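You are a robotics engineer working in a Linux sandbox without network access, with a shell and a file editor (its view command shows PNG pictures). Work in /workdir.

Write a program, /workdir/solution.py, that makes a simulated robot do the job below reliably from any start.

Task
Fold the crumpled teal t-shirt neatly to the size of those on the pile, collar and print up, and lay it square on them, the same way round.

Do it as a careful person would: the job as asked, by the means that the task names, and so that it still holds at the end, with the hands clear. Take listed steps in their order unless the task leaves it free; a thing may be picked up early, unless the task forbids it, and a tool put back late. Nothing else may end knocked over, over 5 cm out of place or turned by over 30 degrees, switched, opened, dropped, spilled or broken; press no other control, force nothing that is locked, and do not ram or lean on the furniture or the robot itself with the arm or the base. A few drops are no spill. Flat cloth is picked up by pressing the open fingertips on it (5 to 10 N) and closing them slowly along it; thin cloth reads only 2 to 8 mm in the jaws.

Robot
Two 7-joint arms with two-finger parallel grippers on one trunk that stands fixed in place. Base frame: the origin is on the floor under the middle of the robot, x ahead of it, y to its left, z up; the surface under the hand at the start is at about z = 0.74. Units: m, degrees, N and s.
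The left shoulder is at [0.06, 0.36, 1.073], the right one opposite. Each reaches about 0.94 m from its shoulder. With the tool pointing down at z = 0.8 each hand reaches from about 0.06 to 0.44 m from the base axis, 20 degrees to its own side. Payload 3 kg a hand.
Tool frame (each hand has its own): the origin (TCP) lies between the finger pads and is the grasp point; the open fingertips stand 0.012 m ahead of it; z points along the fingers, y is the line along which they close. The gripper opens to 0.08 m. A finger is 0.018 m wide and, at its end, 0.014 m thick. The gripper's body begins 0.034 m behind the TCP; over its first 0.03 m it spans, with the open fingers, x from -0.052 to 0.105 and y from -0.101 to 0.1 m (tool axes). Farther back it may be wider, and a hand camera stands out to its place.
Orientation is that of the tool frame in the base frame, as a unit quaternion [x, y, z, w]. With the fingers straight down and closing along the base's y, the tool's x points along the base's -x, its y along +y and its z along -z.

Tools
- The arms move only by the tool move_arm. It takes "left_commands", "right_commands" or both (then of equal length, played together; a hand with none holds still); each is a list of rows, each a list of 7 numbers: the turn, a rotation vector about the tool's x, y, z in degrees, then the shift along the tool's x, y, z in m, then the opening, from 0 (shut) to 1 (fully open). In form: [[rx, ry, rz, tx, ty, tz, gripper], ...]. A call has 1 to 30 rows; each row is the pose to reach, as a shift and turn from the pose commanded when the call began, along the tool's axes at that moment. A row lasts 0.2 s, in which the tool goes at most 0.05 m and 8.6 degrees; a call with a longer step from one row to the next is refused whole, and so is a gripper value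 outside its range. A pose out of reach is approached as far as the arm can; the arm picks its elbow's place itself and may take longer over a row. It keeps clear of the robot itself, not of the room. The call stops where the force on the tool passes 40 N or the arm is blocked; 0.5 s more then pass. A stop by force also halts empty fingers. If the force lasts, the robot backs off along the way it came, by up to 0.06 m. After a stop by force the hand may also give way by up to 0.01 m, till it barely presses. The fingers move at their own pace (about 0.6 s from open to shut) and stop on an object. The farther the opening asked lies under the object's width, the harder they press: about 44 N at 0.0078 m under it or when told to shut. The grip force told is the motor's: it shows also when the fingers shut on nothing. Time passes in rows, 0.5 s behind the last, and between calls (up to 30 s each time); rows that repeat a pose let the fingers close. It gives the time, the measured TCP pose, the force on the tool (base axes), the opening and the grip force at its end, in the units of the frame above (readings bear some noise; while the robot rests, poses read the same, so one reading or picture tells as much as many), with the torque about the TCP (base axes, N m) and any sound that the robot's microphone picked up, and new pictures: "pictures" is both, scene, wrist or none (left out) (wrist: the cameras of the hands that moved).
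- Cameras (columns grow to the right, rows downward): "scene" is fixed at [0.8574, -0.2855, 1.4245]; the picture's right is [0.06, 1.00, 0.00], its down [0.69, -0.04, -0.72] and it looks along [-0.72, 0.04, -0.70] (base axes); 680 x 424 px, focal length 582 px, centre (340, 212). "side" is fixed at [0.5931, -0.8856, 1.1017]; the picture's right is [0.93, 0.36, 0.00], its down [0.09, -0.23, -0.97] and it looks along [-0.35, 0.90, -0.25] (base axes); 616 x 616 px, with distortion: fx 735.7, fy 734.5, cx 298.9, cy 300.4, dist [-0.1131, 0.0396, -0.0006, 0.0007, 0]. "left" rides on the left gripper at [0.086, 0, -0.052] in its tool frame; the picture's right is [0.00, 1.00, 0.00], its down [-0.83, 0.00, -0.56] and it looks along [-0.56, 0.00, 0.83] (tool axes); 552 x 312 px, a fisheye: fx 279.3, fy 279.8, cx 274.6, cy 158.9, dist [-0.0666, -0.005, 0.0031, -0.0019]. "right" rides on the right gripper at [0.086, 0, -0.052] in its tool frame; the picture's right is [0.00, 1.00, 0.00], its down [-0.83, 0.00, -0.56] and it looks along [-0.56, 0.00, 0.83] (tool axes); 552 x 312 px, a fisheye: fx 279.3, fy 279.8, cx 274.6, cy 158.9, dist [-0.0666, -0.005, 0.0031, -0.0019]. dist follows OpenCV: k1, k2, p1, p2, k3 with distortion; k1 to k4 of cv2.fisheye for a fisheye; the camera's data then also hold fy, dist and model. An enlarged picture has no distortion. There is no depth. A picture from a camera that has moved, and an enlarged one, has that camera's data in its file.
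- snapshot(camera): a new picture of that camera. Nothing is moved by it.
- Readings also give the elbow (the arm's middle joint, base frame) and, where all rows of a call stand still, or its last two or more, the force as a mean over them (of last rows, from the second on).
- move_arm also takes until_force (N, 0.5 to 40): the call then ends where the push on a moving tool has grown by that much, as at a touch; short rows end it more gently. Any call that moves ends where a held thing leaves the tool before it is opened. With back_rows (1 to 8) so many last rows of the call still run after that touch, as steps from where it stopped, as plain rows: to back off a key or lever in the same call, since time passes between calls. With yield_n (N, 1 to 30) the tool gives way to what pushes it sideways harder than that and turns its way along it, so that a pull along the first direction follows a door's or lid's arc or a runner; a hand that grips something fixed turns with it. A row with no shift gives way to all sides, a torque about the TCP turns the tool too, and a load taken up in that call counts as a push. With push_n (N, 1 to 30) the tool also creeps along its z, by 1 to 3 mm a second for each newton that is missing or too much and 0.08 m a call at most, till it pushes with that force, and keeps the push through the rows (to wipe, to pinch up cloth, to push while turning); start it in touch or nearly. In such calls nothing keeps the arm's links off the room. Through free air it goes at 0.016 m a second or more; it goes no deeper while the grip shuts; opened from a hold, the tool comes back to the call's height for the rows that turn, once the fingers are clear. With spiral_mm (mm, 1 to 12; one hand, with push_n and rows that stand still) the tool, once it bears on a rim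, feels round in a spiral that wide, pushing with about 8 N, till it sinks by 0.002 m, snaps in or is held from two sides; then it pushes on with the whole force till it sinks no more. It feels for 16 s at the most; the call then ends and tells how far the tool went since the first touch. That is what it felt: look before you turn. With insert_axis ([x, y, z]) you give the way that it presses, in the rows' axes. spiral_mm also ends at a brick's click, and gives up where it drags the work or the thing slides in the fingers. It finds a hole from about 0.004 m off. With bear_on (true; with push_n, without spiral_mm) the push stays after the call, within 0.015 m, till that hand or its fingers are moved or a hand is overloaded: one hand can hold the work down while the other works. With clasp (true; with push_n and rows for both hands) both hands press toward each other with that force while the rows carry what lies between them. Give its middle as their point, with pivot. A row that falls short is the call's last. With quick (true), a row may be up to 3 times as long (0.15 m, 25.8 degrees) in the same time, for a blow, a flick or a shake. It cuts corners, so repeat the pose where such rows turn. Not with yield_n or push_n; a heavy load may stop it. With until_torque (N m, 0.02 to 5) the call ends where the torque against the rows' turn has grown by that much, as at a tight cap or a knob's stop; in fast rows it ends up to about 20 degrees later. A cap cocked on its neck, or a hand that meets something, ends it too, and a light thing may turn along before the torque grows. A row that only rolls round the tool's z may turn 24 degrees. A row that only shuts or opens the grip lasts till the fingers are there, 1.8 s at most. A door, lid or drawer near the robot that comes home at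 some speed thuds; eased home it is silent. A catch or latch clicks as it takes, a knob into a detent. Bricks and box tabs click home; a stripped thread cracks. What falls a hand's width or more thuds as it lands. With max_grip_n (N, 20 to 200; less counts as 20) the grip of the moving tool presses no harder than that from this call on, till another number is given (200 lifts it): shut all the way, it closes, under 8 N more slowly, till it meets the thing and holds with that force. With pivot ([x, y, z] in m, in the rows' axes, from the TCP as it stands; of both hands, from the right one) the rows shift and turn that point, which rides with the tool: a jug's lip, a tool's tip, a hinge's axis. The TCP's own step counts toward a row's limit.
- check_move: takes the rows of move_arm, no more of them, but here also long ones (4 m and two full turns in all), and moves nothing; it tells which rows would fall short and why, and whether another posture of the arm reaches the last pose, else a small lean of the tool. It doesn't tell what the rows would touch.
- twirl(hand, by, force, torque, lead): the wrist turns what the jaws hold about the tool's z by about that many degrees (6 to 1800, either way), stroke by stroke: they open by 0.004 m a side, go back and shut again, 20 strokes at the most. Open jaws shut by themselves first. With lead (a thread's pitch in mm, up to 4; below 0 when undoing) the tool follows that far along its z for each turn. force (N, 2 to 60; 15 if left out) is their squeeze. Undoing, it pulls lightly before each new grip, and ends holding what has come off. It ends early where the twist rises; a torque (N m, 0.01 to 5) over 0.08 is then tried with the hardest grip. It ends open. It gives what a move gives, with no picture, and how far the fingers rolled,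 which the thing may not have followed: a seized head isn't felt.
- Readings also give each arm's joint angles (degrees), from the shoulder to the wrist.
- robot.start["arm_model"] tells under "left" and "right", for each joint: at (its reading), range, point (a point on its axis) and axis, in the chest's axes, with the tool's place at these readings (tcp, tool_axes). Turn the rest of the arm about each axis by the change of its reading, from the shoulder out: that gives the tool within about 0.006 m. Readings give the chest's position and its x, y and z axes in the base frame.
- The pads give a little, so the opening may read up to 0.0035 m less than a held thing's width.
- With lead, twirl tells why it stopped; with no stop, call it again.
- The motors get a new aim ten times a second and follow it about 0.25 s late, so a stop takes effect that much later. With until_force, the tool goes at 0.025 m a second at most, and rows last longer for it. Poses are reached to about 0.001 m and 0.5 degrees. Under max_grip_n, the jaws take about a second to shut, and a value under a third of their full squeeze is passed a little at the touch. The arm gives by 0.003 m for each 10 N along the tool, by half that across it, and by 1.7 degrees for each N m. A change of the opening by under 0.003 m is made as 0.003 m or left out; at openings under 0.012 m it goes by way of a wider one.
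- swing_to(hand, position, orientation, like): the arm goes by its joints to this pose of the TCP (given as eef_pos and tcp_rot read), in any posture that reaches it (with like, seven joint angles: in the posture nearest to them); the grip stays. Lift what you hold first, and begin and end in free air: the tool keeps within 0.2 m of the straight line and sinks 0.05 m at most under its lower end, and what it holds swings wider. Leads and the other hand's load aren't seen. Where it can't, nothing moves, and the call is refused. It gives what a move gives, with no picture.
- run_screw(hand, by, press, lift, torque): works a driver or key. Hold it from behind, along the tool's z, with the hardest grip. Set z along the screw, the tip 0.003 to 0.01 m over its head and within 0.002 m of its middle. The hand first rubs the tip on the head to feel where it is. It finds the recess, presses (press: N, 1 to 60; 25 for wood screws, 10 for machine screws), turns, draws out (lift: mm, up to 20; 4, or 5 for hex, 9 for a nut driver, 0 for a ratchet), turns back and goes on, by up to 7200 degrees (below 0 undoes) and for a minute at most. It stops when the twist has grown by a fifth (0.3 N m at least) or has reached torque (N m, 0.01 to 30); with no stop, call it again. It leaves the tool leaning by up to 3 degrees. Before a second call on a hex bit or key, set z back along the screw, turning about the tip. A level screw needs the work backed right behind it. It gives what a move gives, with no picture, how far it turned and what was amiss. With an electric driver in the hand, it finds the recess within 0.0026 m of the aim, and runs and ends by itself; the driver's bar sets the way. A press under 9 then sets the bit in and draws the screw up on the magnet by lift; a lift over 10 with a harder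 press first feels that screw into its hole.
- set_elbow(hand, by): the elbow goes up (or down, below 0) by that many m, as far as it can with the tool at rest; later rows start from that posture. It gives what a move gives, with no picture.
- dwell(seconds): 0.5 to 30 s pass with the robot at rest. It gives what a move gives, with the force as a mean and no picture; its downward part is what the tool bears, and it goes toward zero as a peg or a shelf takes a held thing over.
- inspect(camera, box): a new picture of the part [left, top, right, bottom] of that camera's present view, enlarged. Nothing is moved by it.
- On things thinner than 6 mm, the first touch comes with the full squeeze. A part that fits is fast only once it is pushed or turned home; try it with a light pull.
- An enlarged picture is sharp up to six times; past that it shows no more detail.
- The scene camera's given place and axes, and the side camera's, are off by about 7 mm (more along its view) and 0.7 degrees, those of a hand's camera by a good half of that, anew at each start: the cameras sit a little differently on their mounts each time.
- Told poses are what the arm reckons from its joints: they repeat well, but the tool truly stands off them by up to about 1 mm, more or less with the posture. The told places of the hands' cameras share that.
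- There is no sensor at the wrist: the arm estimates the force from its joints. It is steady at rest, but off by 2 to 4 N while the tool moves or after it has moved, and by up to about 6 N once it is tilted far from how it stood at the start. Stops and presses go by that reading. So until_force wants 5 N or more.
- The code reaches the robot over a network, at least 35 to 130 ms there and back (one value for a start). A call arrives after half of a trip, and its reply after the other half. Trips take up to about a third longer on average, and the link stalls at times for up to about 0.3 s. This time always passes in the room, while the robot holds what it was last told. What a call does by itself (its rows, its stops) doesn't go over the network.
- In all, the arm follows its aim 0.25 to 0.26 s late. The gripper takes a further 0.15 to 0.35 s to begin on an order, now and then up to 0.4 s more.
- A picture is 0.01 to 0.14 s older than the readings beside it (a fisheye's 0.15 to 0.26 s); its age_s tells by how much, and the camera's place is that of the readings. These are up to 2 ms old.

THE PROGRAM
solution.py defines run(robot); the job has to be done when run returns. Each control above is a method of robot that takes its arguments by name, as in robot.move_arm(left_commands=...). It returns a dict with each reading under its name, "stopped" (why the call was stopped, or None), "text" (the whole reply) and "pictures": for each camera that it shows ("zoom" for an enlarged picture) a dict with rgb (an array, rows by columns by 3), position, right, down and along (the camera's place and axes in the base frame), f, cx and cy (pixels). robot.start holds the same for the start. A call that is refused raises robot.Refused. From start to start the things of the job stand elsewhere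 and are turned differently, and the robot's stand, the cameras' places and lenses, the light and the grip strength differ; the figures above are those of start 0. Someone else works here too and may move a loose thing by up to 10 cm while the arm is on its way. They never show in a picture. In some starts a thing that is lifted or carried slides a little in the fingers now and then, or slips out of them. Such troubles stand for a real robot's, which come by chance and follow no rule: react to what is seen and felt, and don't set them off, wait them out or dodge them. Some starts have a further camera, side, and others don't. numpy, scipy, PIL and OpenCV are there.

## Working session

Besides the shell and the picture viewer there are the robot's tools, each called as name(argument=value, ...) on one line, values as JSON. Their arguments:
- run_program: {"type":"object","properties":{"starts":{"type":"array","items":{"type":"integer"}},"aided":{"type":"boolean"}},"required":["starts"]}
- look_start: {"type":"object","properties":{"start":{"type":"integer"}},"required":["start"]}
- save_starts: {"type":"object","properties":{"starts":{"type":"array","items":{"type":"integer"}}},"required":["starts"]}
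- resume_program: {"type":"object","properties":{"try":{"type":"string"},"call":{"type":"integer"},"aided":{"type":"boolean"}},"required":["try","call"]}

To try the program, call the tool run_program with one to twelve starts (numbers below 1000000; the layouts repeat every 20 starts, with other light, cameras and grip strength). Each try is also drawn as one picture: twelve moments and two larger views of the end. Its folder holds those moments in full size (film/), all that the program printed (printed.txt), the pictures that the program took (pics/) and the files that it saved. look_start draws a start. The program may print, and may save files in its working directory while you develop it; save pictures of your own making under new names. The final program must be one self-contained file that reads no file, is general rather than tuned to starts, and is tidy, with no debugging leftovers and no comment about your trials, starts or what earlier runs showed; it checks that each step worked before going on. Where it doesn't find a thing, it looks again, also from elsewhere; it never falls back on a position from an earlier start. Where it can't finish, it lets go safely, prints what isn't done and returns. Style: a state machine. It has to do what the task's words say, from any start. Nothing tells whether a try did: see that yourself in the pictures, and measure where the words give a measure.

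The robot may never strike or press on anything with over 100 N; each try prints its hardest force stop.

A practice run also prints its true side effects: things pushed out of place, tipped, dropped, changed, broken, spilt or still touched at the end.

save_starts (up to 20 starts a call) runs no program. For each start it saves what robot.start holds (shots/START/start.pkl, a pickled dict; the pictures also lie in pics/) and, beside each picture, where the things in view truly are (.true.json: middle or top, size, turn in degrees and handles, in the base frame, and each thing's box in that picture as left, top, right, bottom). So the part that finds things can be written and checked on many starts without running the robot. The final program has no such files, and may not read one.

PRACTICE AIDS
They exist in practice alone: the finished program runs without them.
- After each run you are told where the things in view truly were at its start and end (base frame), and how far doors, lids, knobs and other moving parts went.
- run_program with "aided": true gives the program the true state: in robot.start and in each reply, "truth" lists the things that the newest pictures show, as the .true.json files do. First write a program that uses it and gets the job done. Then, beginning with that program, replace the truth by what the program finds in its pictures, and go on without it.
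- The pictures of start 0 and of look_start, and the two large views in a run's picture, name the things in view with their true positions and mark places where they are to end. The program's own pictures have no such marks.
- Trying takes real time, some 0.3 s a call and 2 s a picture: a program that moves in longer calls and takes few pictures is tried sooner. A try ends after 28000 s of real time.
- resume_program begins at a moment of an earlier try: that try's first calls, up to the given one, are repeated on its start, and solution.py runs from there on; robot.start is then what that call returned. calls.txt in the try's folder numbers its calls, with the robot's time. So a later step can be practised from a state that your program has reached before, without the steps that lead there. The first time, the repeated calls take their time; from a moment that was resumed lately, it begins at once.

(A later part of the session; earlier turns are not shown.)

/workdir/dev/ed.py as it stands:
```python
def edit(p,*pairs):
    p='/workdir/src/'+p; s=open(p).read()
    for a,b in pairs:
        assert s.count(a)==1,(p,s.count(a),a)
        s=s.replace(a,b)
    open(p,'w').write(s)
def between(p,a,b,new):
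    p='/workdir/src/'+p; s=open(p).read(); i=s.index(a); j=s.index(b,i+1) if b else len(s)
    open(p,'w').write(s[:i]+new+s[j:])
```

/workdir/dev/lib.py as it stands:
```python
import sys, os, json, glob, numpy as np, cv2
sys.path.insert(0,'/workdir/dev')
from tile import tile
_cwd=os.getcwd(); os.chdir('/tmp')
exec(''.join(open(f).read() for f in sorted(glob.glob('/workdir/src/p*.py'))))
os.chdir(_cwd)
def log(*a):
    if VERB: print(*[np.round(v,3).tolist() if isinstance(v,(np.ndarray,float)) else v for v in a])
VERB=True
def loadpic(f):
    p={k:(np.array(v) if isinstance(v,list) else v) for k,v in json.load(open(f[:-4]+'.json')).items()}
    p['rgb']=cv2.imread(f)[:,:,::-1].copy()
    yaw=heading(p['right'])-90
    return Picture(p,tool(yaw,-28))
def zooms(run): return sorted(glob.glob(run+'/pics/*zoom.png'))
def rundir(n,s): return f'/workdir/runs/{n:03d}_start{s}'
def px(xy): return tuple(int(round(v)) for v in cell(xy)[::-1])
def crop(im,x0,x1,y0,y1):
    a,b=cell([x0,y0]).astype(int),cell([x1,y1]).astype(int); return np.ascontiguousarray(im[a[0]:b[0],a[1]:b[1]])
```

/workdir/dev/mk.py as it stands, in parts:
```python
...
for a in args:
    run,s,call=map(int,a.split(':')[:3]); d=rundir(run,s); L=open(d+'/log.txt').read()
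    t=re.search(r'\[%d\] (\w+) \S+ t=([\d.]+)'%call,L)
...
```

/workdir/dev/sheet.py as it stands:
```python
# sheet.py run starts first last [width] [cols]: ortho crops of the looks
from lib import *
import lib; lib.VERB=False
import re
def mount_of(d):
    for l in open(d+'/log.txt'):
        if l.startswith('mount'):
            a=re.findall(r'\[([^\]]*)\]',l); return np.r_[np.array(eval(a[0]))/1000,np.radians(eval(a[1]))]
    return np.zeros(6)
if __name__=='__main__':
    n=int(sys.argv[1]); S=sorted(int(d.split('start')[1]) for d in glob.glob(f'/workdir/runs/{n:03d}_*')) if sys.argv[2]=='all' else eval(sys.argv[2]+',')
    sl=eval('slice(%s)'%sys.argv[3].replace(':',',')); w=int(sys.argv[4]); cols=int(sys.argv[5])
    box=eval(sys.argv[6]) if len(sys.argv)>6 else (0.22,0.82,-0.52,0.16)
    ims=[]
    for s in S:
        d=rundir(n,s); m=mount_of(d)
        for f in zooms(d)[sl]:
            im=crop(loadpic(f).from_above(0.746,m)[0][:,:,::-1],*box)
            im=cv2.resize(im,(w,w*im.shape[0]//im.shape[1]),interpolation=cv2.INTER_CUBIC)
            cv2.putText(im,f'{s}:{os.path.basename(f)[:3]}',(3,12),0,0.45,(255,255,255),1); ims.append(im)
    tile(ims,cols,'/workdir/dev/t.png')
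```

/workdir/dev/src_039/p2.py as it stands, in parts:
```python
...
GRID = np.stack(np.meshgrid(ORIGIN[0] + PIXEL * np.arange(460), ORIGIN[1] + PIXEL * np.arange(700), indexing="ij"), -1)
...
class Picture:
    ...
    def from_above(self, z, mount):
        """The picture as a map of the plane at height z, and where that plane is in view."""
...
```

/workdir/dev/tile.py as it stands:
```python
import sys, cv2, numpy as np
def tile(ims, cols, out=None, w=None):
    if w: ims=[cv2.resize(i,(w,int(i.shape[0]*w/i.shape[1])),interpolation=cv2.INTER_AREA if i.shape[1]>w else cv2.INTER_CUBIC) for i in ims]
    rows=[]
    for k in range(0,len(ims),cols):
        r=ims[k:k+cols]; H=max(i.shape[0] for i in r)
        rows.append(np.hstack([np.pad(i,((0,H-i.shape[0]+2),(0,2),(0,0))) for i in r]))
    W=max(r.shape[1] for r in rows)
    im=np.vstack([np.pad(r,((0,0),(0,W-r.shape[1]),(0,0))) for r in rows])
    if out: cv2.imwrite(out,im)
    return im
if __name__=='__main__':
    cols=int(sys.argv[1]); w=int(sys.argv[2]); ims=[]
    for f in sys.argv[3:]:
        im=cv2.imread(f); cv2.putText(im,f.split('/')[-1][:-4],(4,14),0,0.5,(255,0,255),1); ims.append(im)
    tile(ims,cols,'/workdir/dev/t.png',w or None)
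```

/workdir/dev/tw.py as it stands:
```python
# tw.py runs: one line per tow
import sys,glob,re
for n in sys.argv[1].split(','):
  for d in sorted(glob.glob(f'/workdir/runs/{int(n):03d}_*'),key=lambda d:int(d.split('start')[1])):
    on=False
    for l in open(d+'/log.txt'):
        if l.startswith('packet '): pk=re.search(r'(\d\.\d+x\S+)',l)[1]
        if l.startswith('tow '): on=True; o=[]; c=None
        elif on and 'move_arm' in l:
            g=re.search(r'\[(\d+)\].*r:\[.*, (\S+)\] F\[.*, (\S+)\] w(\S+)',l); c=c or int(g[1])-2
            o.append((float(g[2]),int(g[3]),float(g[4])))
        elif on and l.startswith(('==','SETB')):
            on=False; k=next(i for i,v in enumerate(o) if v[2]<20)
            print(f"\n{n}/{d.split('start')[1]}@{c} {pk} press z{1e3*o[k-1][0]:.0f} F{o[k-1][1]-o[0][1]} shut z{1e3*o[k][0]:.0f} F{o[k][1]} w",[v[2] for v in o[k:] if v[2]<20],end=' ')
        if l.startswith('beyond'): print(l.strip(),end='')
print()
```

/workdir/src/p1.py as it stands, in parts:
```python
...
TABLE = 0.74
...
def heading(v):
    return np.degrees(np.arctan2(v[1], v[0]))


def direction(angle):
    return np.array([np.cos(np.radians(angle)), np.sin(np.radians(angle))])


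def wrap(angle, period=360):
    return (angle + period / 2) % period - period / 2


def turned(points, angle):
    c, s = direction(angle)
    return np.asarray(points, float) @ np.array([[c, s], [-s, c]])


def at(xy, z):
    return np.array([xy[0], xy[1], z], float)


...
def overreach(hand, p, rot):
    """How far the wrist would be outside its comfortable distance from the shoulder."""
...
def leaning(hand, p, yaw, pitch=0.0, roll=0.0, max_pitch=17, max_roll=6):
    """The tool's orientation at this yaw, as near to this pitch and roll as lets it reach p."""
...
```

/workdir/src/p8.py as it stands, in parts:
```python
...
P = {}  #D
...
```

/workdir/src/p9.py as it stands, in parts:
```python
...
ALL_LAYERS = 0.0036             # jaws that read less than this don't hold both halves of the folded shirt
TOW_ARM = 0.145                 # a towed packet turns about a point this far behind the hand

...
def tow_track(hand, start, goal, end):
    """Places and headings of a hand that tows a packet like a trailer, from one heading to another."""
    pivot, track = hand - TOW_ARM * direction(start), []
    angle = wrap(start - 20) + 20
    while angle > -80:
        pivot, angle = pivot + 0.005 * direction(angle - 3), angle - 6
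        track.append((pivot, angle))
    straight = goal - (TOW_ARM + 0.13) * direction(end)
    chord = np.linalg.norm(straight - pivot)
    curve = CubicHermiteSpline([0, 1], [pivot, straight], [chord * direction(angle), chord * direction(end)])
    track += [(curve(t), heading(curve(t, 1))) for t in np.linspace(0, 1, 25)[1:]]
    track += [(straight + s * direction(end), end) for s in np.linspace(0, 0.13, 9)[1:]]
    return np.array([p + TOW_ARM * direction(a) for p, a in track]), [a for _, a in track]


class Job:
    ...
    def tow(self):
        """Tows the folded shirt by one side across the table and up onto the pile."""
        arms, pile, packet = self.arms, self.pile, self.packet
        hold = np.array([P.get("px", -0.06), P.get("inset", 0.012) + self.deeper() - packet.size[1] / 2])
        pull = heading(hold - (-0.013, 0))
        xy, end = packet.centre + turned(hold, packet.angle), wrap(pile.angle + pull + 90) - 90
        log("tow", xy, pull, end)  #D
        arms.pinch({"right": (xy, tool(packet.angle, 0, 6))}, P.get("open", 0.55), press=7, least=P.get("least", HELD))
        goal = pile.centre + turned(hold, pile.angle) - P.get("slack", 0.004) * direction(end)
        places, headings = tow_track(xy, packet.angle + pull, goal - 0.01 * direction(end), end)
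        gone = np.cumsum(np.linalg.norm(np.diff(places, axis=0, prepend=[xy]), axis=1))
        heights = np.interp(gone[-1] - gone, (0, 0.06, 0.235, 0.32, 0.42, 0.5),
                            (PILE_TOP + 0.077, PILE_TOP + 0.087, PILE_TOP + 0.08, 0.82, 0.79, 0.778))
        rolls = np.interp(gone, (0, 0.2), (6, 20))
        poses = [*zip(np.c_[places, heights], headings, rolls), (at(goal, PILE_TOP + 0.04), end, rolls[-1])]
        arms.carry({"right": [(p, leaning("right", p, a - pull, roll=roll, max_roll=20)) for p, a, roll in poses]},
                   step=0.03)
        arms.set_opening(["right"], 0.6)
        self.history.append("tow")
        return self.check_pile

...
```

View /workdir/dev/t.png

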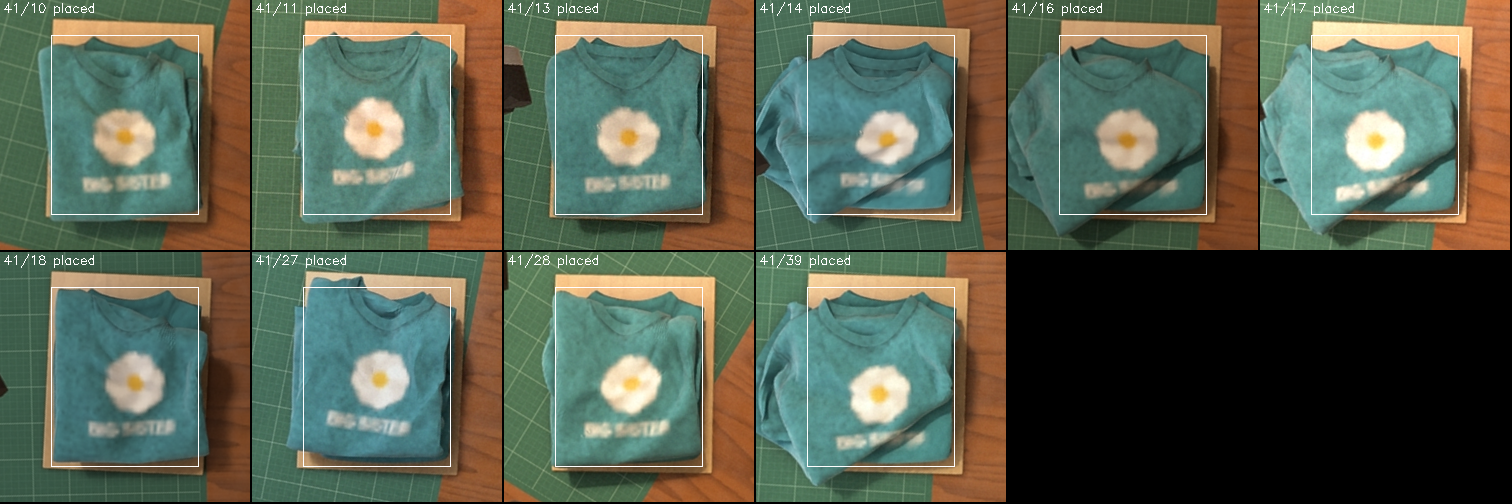

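```bash
cd /workdir/dev; cat > trk.py <<'E'
from lib import *
import re
import matplotlib; matplotlib.use('Agg'); import matplotlib.pyplot as plt
piles=[]
for d in sorted(glob.glob('/workdir/runs/039_*')+glob.glob('/workdir/runs/041_*')):
    g=re.search(r'pile0 c(\[.*?\]) a(\S+)',open(d+'/log.txt').read()); piles.append((d.split('start')[1],np.array(eval(g[1])),float(g[2])))
fig,ax=plt.subplots(2,4,figsize=(16,11)); ax=iter(ax.ravel())
for s,c,a in piles:
    hold=np.array([float(sys.argv[1]),0.012-0.091]); pull=heading(hold)
    pc,pa=np.array([0.54,-0.105]),180
    xy,end=pc+turned(hold,pa),wrap(a+pull+90)-90
    goal=c+turned(hold,a)
    pl,hs=tow_track(xy,pa+pull,goal-0.01*direction(end),end)
    box=np.array([(.11,.09),(-.11,.09),(-.11,-.09),(.11,-.09),(.11,.09)])
    cor=np.array([p+turned(box-hold,h-pull) for p,h in zip(pl,hs)])
    near=cor.reshape(-1,2); near=near[near[:,1]<-0.46]
    ov=max(overreach('right',at(p,0.8),leaning('right',at(p,0.8),h-pull,roll=20,max_roll=20)) for p,h in zip(pl,hs))
    print(s,c,a,'maxx',near[:,0].max().round(3),'tub',round(max(0.775,c[0]+0.21),3),'hand maxx',pl[:,0].max().round(3),'over',round(float(ov),3))
    if s in('3','15','6','8','19','2','14','1'):
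        A=next(ax); A.plot(pl[:,1],pl[:,0],'r.-')
        for q in cor[::4]: A.plot(q[:,1],q[:,0],'c',lw=0.6)
        q=c+turned(box,a); A.plot(q[:,1],q[:,0],'k'); x=max(0.775,c[0]+0.21); A.plot([-.48,-.76],[x,x],'b'); A.set_aspect(1); A.set_title(s); A.invert_xaxis()
plt.tight_layout(); plt.savefig('t.png',dpi=70)
E
python3 trk.py -0.06
```

```text
Traceback (most recent call last):
  File "/workdir/dev/trk.py", line 3, in <module>
    import matplotlib; matplotlib.use('Agg'); import matplotlib.pyplot as plt
    ^^^^^^^^^^^^^^^^^
ModuleNotFoundError: No module named 'matplotlib'
```

View /workdir/dev/t.png

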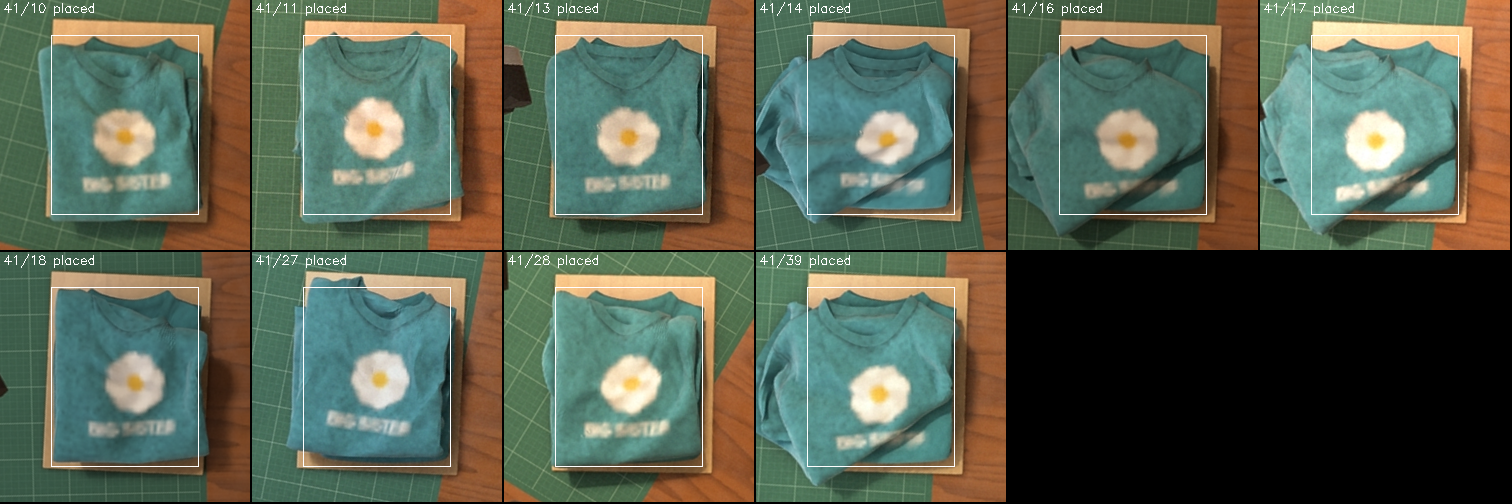

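```bash
cd /workdir/dev; cat > trk.py <<'E'
from lib import *
import re
piles=[]
for d in sorted(glob.glob('/workdir/runs/039_*')+glob.glob('/workdir/runs/041_*')):
    g=re.search(r'pile0 c(\[.*?\]) a(\S+)',open(d+'/log.txt').read()); piles.append((d.split('start')[1],np.array(eval(g[1])),float(g[2])))
ims=[]
def Q(p): p=np.asarray(p); return np.c_[(p[:,1]+1.05)*330,(p[:,0]-0.2)*330].astype(np.int32)
for s,c,a in piles:
    hold=np.array([float(sys.argv[1]),0.012-0.091]); pull=heading(hold)
    pc,pa=np.array([0.54,-0.105]),180
    xy,end=pc+turned(hold,pa),wrap(a+pull+90)-90
    goal=c+turned(hold,a)
    pl,hs=tow_track(xy,pa+pull,goal-0.01*direction(end),end)
    box=np.array([(.11,.09),(-.11,.09),(-.11,-.09),(.11,-.09),(.11,.09)])
    cor=np.array([p+turned(box-hold,h-pull) for p,h in zip(pl,hs)])
    near=cor.reshape(-1,2); near=near[near[:,1]<-0.46]
    ov=max(overreach('right',at(p,0.8),leaning('right',at(p,0.8),h-pull,roll=20,max_roll=20)) for p,h in zip(pl,hs))
    if s in('3','15','6','8','19','2','14','1'):
        print(s,c,a,'maxx',near[:,0].max().round(3),'tub',round(max(0.775,c[0]+0.21),3),'hand maxx',pl[:,0].max().round(3),'over',round(float(ov),3))
        im=np.full((240,380,3),255,np.uint8)
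        for q in cor[::4]: cv2.polylines(im,[Q(q)],False,(200,200,0))
        cv2.polylines(im,[Q(pl)],False,(0,0,255),2); cv2.polylines(im,[Q(c+turned(box,a))],False,(0,0,0),2); x=max(0.775,c[0]+0.21)
        cv2.polylines(im,[Q([[x,-.48],[x,-.76]])],False,(255,0,0),2); cv2.putText(im,s,(3,14),0,0.5,(0,0,0)); ims.append(im)
tile(ims,4,'/workdir/dev/t.png')
E
python3 trk.py -0.06
```

```text
1 [ 0.413 -0.766] 4.9 maxx 0.721 tub 0.775 hand maxx 0.703 over 0.0
15 [ 0.461 -0.697] -21.8 maxx 0.818 tub 0.775 hand maxx 0.703 over 0.0
19 [ 0.505 -0.881] 3.5 maxx 0.799 tub 0.775 hand maxx 0.703 over 0.0
2 [ 0.458 -0.674] 0.0 maxx 0.751 tub 0.775 hand maxx 0.703 over 0.0
3 [ 0.47  -0.757] -22.8 maxx 0.835 tub 0.775 hand maxx 0.712 over 0.0
6 [ 0.594 -0.82 ] 0.0 maxx 0.882 tub 0.804 hand maxx 0.766 over 0.0
8 [ 0.476 -0.704] 33.0 maxx 0.65 tub 0.775 hand maxx 0.703 over 0.0
14 [ 0.488 -0.797] -9.5 maxx 0.819 tub 0.775 hand maxx 0.703 over 0.0
```

View /workdir/dev/t.png

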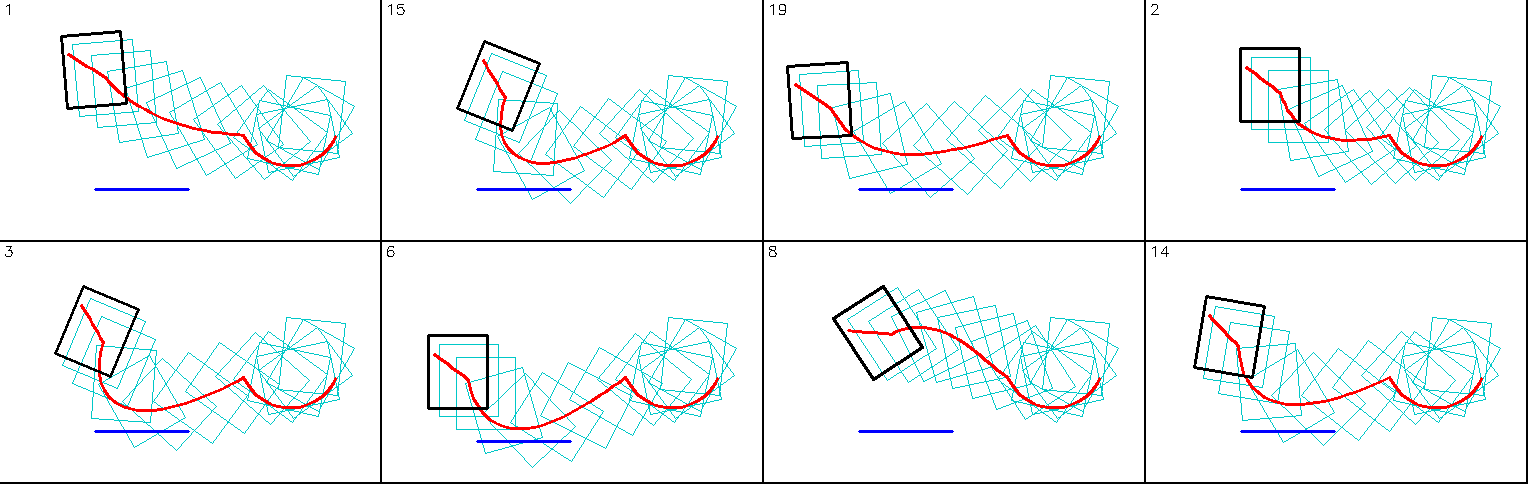

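View /workdir/runs/041_start14/film/05_297s.png

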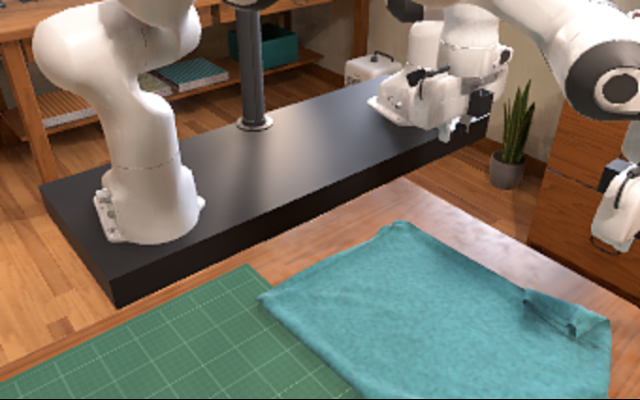

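```bash
cd /workdir/dev; cat > ovw.py <<'E'
from lib import *
import lib; lib.VERB=False
from sheet import mount_of
ims=[]
for n,s in ((39,3),(39,6),(39,19),(39,2)):
    d=rundir(n,s); m=mount_of(d); Z=zooms(d); acc=np.zeros(GRID.shape[:2]+(3,),np.uint8)
    for f in Z[:8][::-1]+Z[-3:]*0:
        rgb,seen=loadpic(f).from_above(TABLE,m); acc[seen]=rgb[seen]
    im=acc[:,:,::-1].copy()
    for x in (0.3,0.5,0.7,0.8,0.9,1.0): cv2.line(im,px((x,-1.1)),px((x,-1.05)),(255,255,255)); cv2.putText(im,str(x),px((x,-1.05)),0,0.4,(255,255,255))
    for y in (-1,-.8,-.6,-.4,-.2,0,.2): cv2.putText(im,str(y),px((0.18,y)),0,0.4,(255,255,255))
    ims.append(im)
tile(ims,2,'/workdir/dev/t.png')
E
python3 ovw.py
```

```text
(no output)
```

View /workdir/dev/t.png

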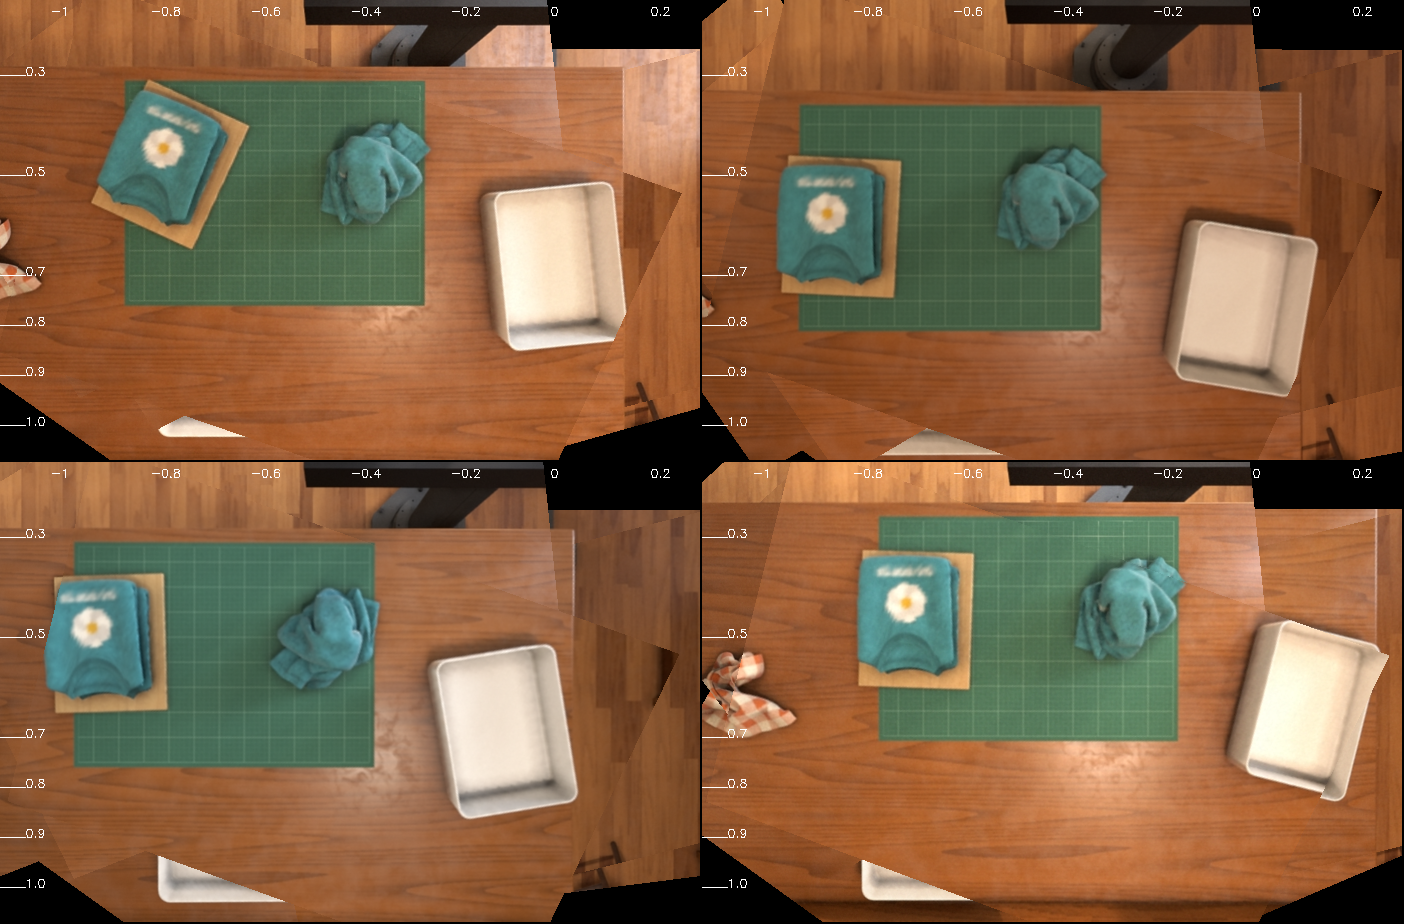

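```bash
cd /workdir/dev; python3 - <<'E'
from ed import *
between('p9.py','    straight = goal - (TOW_ARM','    return np.array([p + TOW_ARM','''    straight = goal - (TOW_ARM + RUN_IN) * direction(end)
    curve = CubicHermiteSpline([0, 1], [pivot, straight], [0.3 * direction(angle), 0.12 * direction(end)])
    track += [(curve(t), heading(curve(t, 1))) for t in np.linspace(1, 0, 30)[-2::-1] ** 0.7]
    track += [(straight + s * direction(end), end) for s in np.linspace(0, RUN_IN, 7)[1:]]
''')
edit('p9.py',("np.linspace(1, 0, 30)[-2::-1] ** 0.7","np.linspace(0, 1, 30)[1:] ** 0.7"),
("TOW_ARM = 0.145 ","RUN_IN = 0.09                   # the last, straight stretch of the tow\nTOW_ARM = 0.145 "),
("pull = heading(hold - (-0.013, 0))","pull = heading(hold - (P.get('cx', 0), 0))"))
E
python3 trk.py -0.055
```

```text
1 [ 0.413 -0.766] 4.9 maxx 0.687 tub 0.775 hand maxx 0.704 over 0.0
15 [ 0.461 -0.697] -21.8 maxx 0.751 tub 0.775 hand maxx 0.704 over 0.0
19 [ 0.505 -0.881] 3.5 maxx 0.745 tub 0.775 hand maxx 0.704 over 0.0
2 [ 0.458 -0.674] 0.0 maxx 0.714 tub 0.775 hand maxx 0.704 over 0.0
3 [ 0.47  -0.757] -22.8 maxx 0.757 tub 0.775 hand maxx 0.704 over 0.0
6 [ 0.594 -0.82 ] 0.0 maxx 0.828 tub 0.804 hand maxx 0.704 over 0.0
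8 [ 0.476 -0.704] 33.0 maxx 0.661 tub 0.775 hand maxx 0.704 over 0.0
14 [ 0.488 -0.797] -9.5 maxx 0.753 tub 0.775 hand maxx 0.704 over 0.0
```

View /workdir/dev/t.png

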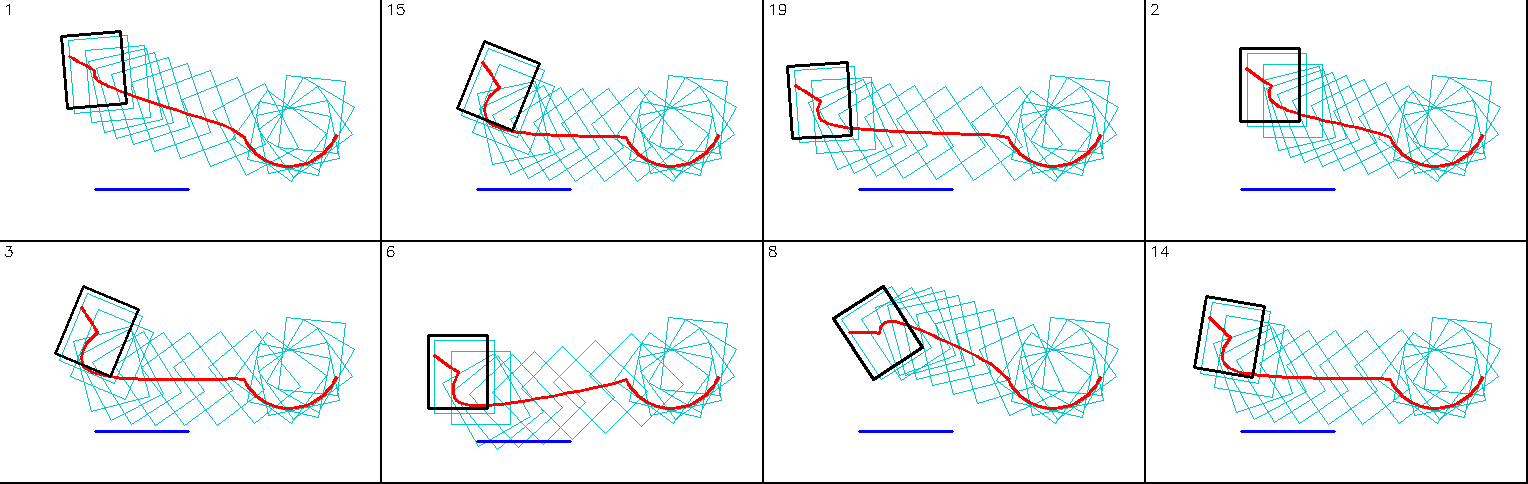

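```bash
cd /workdir/dev; python3 mk.py 41:14:185 41:18:165 41:17:265 -- 'P.update(accept=1,px=-0.055,inset=0.012,open=0.55,slack=0.002,least=0.0008)' 'STOP=lambda j,n: n in("return_tub","recover")'
```

```text
41:14:185 move_arm 382.3 check_packet
41:18:165 move_arm 320.8 check_packet
41:17:265 move_arm 534.5 check_packet
```

resume_program(try="041_start14", call=185, aided=true)

```text
start 14: the program ran to its end; ended at 445 s after 39 calls; force stops 0; side effects: none; picture: runs/044_start14/film.png
truly, at the start (base frame, m): teal t-shirt middle [0.453, -0.391, 0.772], its own corners (two of the hem, then the upper outer ends) [[0.374, -0.395, 0.741], [0.446, -0.386, 0.741], [0.503, -0.489, 0.741], [0.398, -0.314, 0.741]], the middle of its top edge [0.537, -0.413, 0.745], 20% lying open; washing tub middle [0.622, -0.07, 0.775], turned -12.0 degrees
truly, at the end (base frame, m): teal t-shirt middle [0.49, -0.809, 0.805], its own corners (two of the hem, then the upper outer ends) [[0.581, -0.819, 0.8], [0.529, -0.876, 0.798], [0.494, -0.854, 0.801], [0.537, -0.724, 0.797]], the middle of its top edge [0.594, -0.856, 0.788], 26% lying open; folded t-shirt middle [0.489, -0.799, 0.777], turned -101.0 degrees; folded t-shirt middle [0.499, -0.801, 0.756], turned -104.0 degrees; pile board middle [0.495, -0.795, 0.743], turned -102.0 degrees; washing tub middle [0.882, -0.618, 0.775], turned -90.0 degrees
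```

```bash
cd /workdir/dev; python3 fin.py 44 400 4; python3 tw.py 44
```

```text
44/14 c[0.54, -0.089] a-174.4 0.225x0.172 fill0.93 print[-0.028, -0.001] b5 h0.757,0.763 
   before mid[-13, 0] neck[111, -8] hem[[70, 15], [54, -48]] corners[[96, -92], [103, 88], [-112, 87], [-112, -87]] top0.779 
   after  mid[4, -12] neck[114, -41] hem[[95, -6], [53, -71]] corners[[-103, -89], [104, -96], [128, 62], [-79, 83]] top0.845 pile [1, -2] [1, -2]

44/14@202 0.225x0.172 press z760 F6 shut z761 F6 w [5.6, 5.3, 5.3, 5.3] beyond [0.023, 0.015] [0.018, -0.015]
```

View /workdir/dev/t.png

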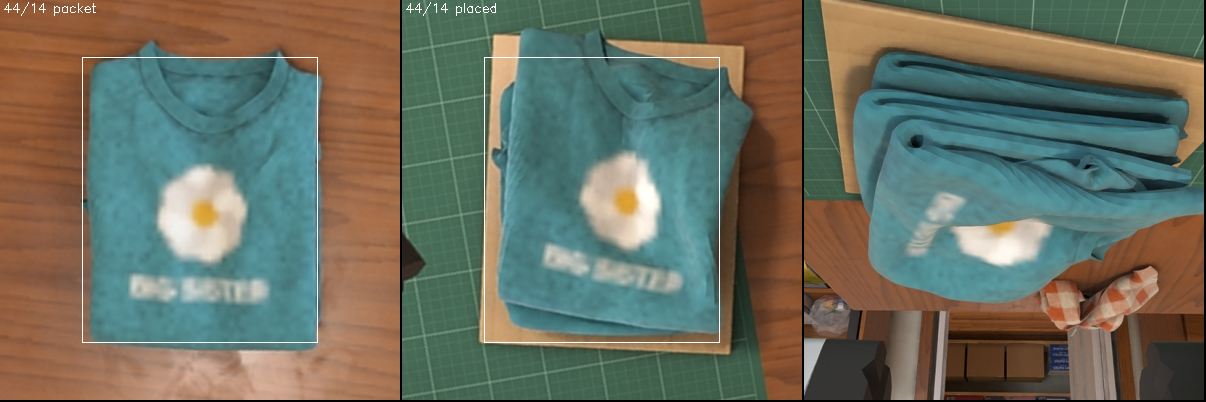

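```bash
cd /workdir/dev; python3 fin.py 39 250 6 pt; diff <(sed -n '/def tow(/,/def check_pile/p' src_039/p9.py) <(sed -n '/def tow(/,/def check_pile/p' ../runs/041_start14/solution.py); sed -n '/def tow(/,/def check_pile/p' ../runs/039_start0/solution.py; grep -n "end = lift" ../runs/039_start0/solution.py ../runs/041_start14/solution.py; grep -n "self.size = " ../runs/039_start0/solution.py ../runs/041_start14/solution.py
```

```text
39/0 c[0.546, -0.096] a-176.2 0.218x0.177 fill0.92 print[-0.026, 0.007] w65 h0.769,0.779 
   before mid[-10, 3] neck[104, 7] hem[[71, 26], [65, -30]] corners[[102, -76], [104, 74], [-110, 89], [-108, -89]] top0.78 
   after  mid[-11, 4] neck[98, 0] hem[[69, 39], [66, -34]] corners[[-116, 83], [-95, -92], [100, -75], [100, 92]] top0.832 pile [3, 0] [3, 0]
39 1 not placed
39/2 c[0.551, -0.097] a179.4 0.222x0.180 fill0.92 print[-0.03, 0.003] w63 h0.769,0.779 
   before mid[-14, 2] neck[102, 9] hem[[66, 30], [61, -40]] corners[[97, -71], [96, 91], [-115, 91], [-104, -95]] top0.782 
   after  mid[-12, 24] neck[100, 33] hem[[62, 58], [58, -23]] corners[[-118, 104], [-84, -76], [82, -63], [92, 120]] top0.83 pile [5, -3] [5, -12]
39/3 c[0.549, -0.087] a-178.1 0.218x0.184 fill0.91 print[-0.03, 0.002] w61 h0.769,0.779 
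   before mid[-10, 1] neck[101, 1] hem[[77, 34], [70, -44]] corners[[105, -75], [101, 79], [-104, 95], [-106, -93]] top0.78 
   after  mid[-11, 6] neck[94, 7] hem[[77, 49], [63, -37]] corners[[-80, -96], [101, -72], [92, 95], [-111, 89]] top0.835 pile [3, -1] [3, -3]
39/4 c[0.544, -0.097] a176.8 0.232x0.188 fill0.91 print[-0.021, 0.007] w60 h0.765,0.777 
   before mid[-12, 3] neck[110, 12] hem[[61, 42], [58, -43]] corners[[100, 95], [-107, 98], [-111, -89], [100, -84]] top0.782 
   after  mid[-19, 64] neck[86, 28] hem[[-17, 198], [62, 117]] corners[[-145, 95], [29, -79], [99, 118], [-63, 227]] top0.823 pile [4, -1] [4, -1]
39/5 c[0.542, -0.105] a177.1 0.213x0.186 fill0.90 print[-0.033, 0.003] w65 h0.769,0.783 
   before mid[-11, 6] neck[88, 1] hem[[75, 38], [78, -54]] corners[[99, 88], [-105, 95], [-101, -87], [81, -87]] top0.786 
   after  mid[-6, 10] neck[90, -12] hem[[81, 42], [75, -62]] corners[[-95, -83], [77, -86], [109, 82], [-100, 102]] top0.831 pile [4, -3] [4, -4]
39/6 c[0.56, -0.126] a-180.0 0.208x0.180 fill0.92 print[-0.025, 0.002] w67 h0.771,0.785 
   before mid[-4, -1] neck[97, -12] hem[[77, 32], [70, -38]] corners[[98, -84], [106, 74], [-93, 95], [-103, -89]] top0.784 
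   after  mid[-8, 7] neck[85, -11] hem[[72, 56], [63, -36]] corners[[-104, 97], [-89, -93], [78, -82], [98, 93]] top0.84 pile [3, 2] [3, 2]
39 7 not placed
39 8 not placed
39/9 c[0.544, -0.111] a-180.0 0.220x0.178 fill0.91 print[-0.027, 0.006] w67 h0.767,0.783 
   before mid[-12, 4] neck[100, 9] hem[[73, 18], [69, -35]] corners[[102, -72], [97, 79], [-109, 90], [-107, -87]] top0.784 
   after  mid[-7, 10] neck[94, 1] hem[[80, 29], [69, -40]] corners[[-106, 92], [-93, -84], [82, -76], [102, 85]] top0.833 pile [2, -1] [1, -2]
39/15 c[0.555, -0.119] a-178.1 0.223x0.196 fill0.90 print[-0.031, 0.004] w65 h0.763,0.771 
   before mid[-10, -2] neck[106, 2] hem[[72, 10], [75, -61]] corners[[99, -88], [103, 81], [-109, 88], [-105, -101]] top0.778 
   after  mid[-5, -2] neck[107, -11] hem[[79, 15], [74, -66]] corners[[-99, -101], [96, -104], [109, 79], [-100, 87]] top0.829 pile [1, -2] [1, -3]
39 19 not placed
../runs/039_start0/solution.py:1094:        end = lift + 0.142 - 2 * (self.size[0] - self.deeper())
../runs/041_start14/solution.py:1123:        end = lift + 0.142 - 2 * (self.size[0] - self.deeper())
../runs/039_start0/solution.py:676:        self.size = np.array((b, a) if quarters % 2 else (a, b))
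../runs/039_start0/solution.py:797:        self.pile = self.size = None            # the pile's top shirt, and the length and width to fold to
../runs/039_start0/solution.py:873:        self.size = self.pile.size + 0.005
../runs/041_start14/solution.py:694:        self.size = np.array((b, a) if quarters % 2 else (a, b))
../runs/041_start14/solution.py:824:        self.pile = self.size = None            # the pile's top shirt, and the length and width to fold to
../runs/041_start14/solution.py:902:        self.size = self.pile.size + (0.012, 0.003)      # towing leaves the shirt a little shorter
```

View /workdir/dev/t.png

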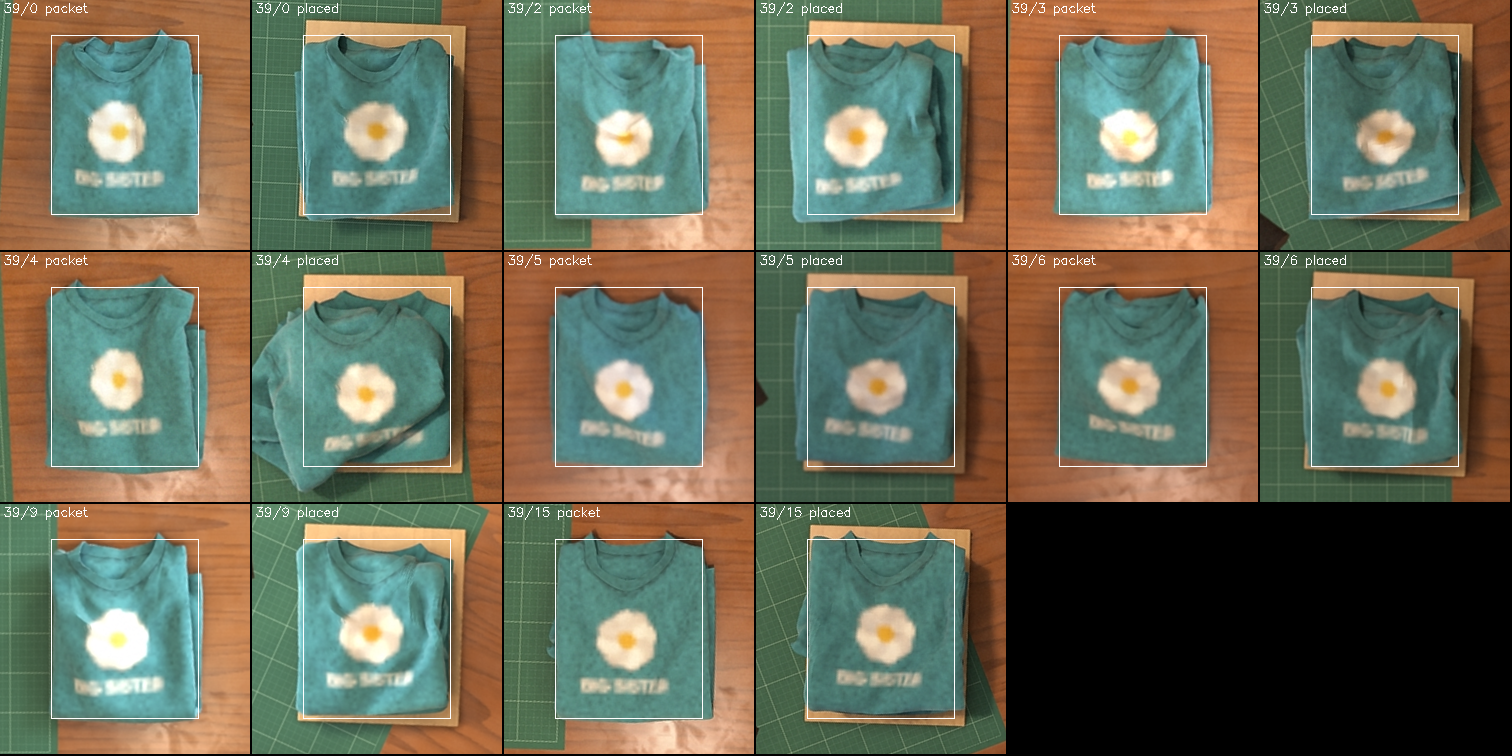

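```bash
cd /workdir/dev; sed -n '/def transfer(/,/def check_pile/p' ../runs/039_start0/solution.py | grep -v '#D'; sed -n '/def tow(/,/def check_pile/p' ../runs/041_start14/solution.py; grep -n "^P.update" ../runs/041_start14/solution.py ../runs/039_start0/solution.py; sed -n '/^def tow_track(/,/^class Job/p' ../runs/039_start0/solution.py
```

```text
    def transfer(self):
        """Tows the folded shirt by the middle of one side across the table and up onto the pile."""
        arms = self.arms
        pile = self.see_packet(self.pile.centre, self.pile.angle, PILE_TOP)
        if pile.print_up and np.all(abs(pile.size - self.pile.size) < 0.015):
            self.pile = pile
        pile = self.pile
        rough = Packet(*self.see_shirt(TABLE + 0.018, CENTRE_Y + DRAG))
        packet = self.see_packet(rough.centre, rough.angle, TABLE + 0.033)
        self.require(packet.print_up and packet.fill > 0.87 and np.all(abs(packet.size - self.size) < self.allowed(0.018))
                     and abs(packet.local(packet.print_at)[1]) < self.allowed(0.015), "the folded shirt")
        lead = -90 if abs(pile.angle) < 90 else 90
        start, end = packet.angle + lead, wrap(pile.angle + lead)
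        xy = packet.centre + (packet.size[1] / 2 - 0.008 - self.deeper()) * direction(start)
        arms.pinch({"right": (xy, tool(start + 90, 0, 6))}, 0.5)
        goal = pile.centre + (packet.size[1] / 2 - 0.016 - self.deeper()) * direction(end)
        places, headings = tow_track(xy, start, goal - 0.01 * direction(end), end)
        gone = np.cumsum(np.linalg.norm(np.diff(places, axis=0, prepend=[xy]), axis=1))
        heights = np.interp(gone[-1] - gone, (0, 0.06, 0.215, 0.30, 0.40, 0.5),
                            (PILE_TOP + 0.077, PILE_TOP + 0.087, PILE_TOP + 0.08, 0.82, 0.79, 0.778))
        rolls = np.interp(gone, (0, 0.2), (6, 20))
        way = [(at(p, z), tool(a + 90, 0, roll)) for p, z, a, roll in zip(places, heights, headings, rolls)]
        arms.carry({"right": way + [(at(goal, PILE_TOP + 0.04),)]}, step=0.03)
        arms.set_opening(["right"], 0.6)
        self.history.append("tow")
        return self.check_pile

    def check_pile(self):
../runs/039_start0/solution.py:1199:P.update(accept=1)  #D
def tow_track(hand, start, goal, end):
    """Places and headings of a hand that tows a packet like a trailer, from one heading to another."""
    pivot, track = hand - TOW_ARM * direction(start), []
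    angle = wrap(start - 20) + 20
    while angle > -80:
        pivot, angle = pivot + 0.005 * direction(angle - 3), angle - 6
        track.append((pivot, angle))
    straight = goal - (TOW_ARM + 0.13) * direction(end)
    chord = np.linalg.norm(straight - pivot)
    curve = CubicHermiteSpline([0, 1], [pivot, straight], [chord * direction(angle), chord * direction(end)])
    track += [(curve(t), heading(curve(t, 1))) for t in np.linspace(0, 1, 25)[1:]]
    track += [(straight + s * direction(end), end) for s in np.linspace(0, 0.13, 9)[1:]]
    return np.array([p + TOW_ARM * direction(a) for p, a in track]), [a for _, a in track]


class Job:
```

```bash
cd /workdir/dev; python3 fin.py 41 250 6 p >/dev/null
```

```text
(no output)
```

View /workdir/dev/t.png

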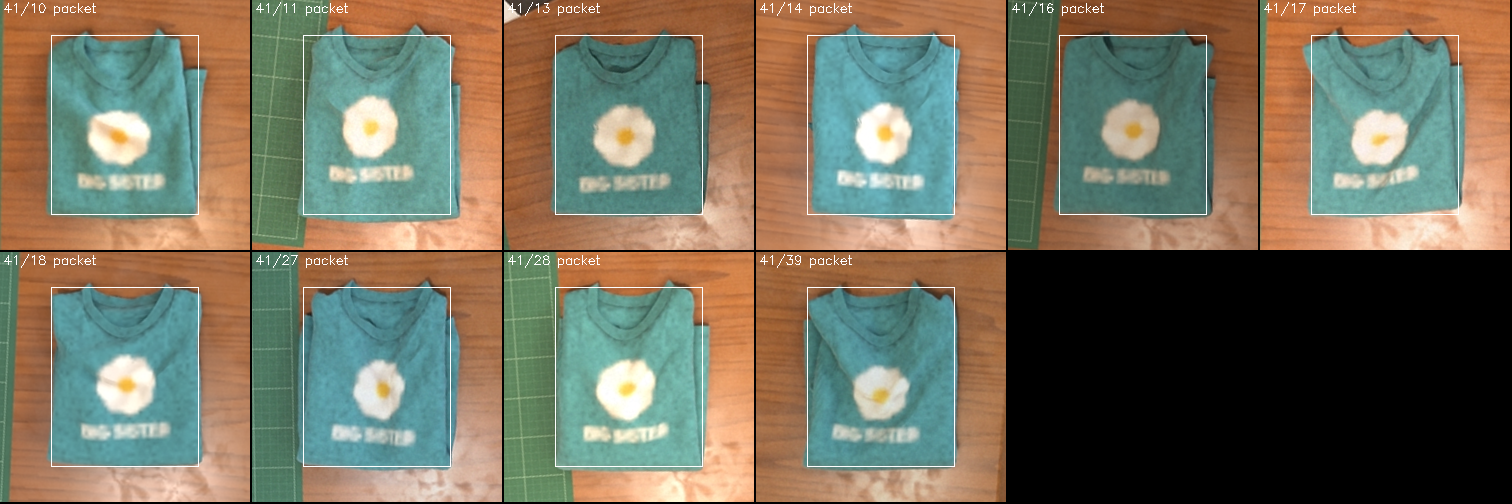

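```bash
cd /workdir/dev; python3 - <<'E'
from ed import *
between('p9.py','    straight = goal - (TOW_ARM','    return np.array([p + TOW_ARM','''    straight = goal - (TOW_ARM + RUN_IN) * direction(end)
    chord = np.linalg.norm(straight - pivot)
    curve = CubicHermiteSpline([0, 1], [pivot, straight], [0.6 * chord * direction(angle), 0.7 * chord * direction(end)])
    track += [(curve(t), heading(curve(t, 1))) for t in np.linspace(0, 1, 25)[1:]]
    track += [(straight + s * direction(end), end) for s in np.linspace(0, RUN_IN, 9)[1:]]
''')
edit('p9.py',("RUN_IN = 0.09 ","RUN_IN = 0.13 "))
E
sed -i 's/max(0.775,c\[0\]+0.21)/0.805/g' trk.py; python3 trk.py -0.035;  python3 trk.py -0.045
```

```text
1 [ 0.413 -0.766] 4.9 maxx 0.67 tub 0.805 hand maxx 0.713 over 0.0
15 [ 0.461 -0.697] -21.8 maxx 0.776 tub 0.805 hand maxx 0.713 over 0.0
19 [ 0.505 -0.881] 3.5 maxx 0.747 tub 0.805 hand maxx 0.713 over 0.0
2 [ 0.458 -0.674] 0.0 maxx 0.694 tub 0.805 hand maxx 0.713 over 0.0
3 [ 0.47  -0.757] -22.8 maxx 0.79 tub 0.805 hand maxx 0.713 over 0.0
6 [ 0.594 -0.82 ] 0.0 maxx 0.83 tub 0.805 hand maxx 0.713 over 0.0
8 [ 0.476 -0.704] 33.0 maxx 0.616 tub 0.805 hand maxx 0.713 over 0.0
14 [ 0.488 -0.797] -9.5 maxx 0.769 tub 0.805 hand maxx 0.713 over 0.0
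1 [ 0.413 -0.766] 4.9 maxx 0.689 tub 0.805 hand maxx 0.707 over 0.0
15 [ 0.461 -0.697] -21.8 maxx 0.789 tub 0.805 hand maxx 0.707 over 0.0
19 [ 0.505 -0.881] 3.5 maxx 0.764 tub 0.805 hand maxx 0.707 over 0.0
2 [ 0.458 -0.674] 0.0 maxx 0.718 tub 0.805 hand maxx 0.707 over 0.0
3 [ 0.47  -0.757] -22.8 maxx 0.803 tub 0.805 hand maxx 0.707 over 0.0
6 [ 0.594 -0.82 ] 0.0 maxx 0.85 tub 0.805 hand maxx 0.723 over 0.0
8 [ 0.476 -0.704] 33.0 maxx 0.62 tub 0.805 hand maxx 0.707 over 0.0
14 [ 0.488 -0.797] -9.5 maxx 0.785 tub 0.805 hand maxx 0.707 over 0.0
```

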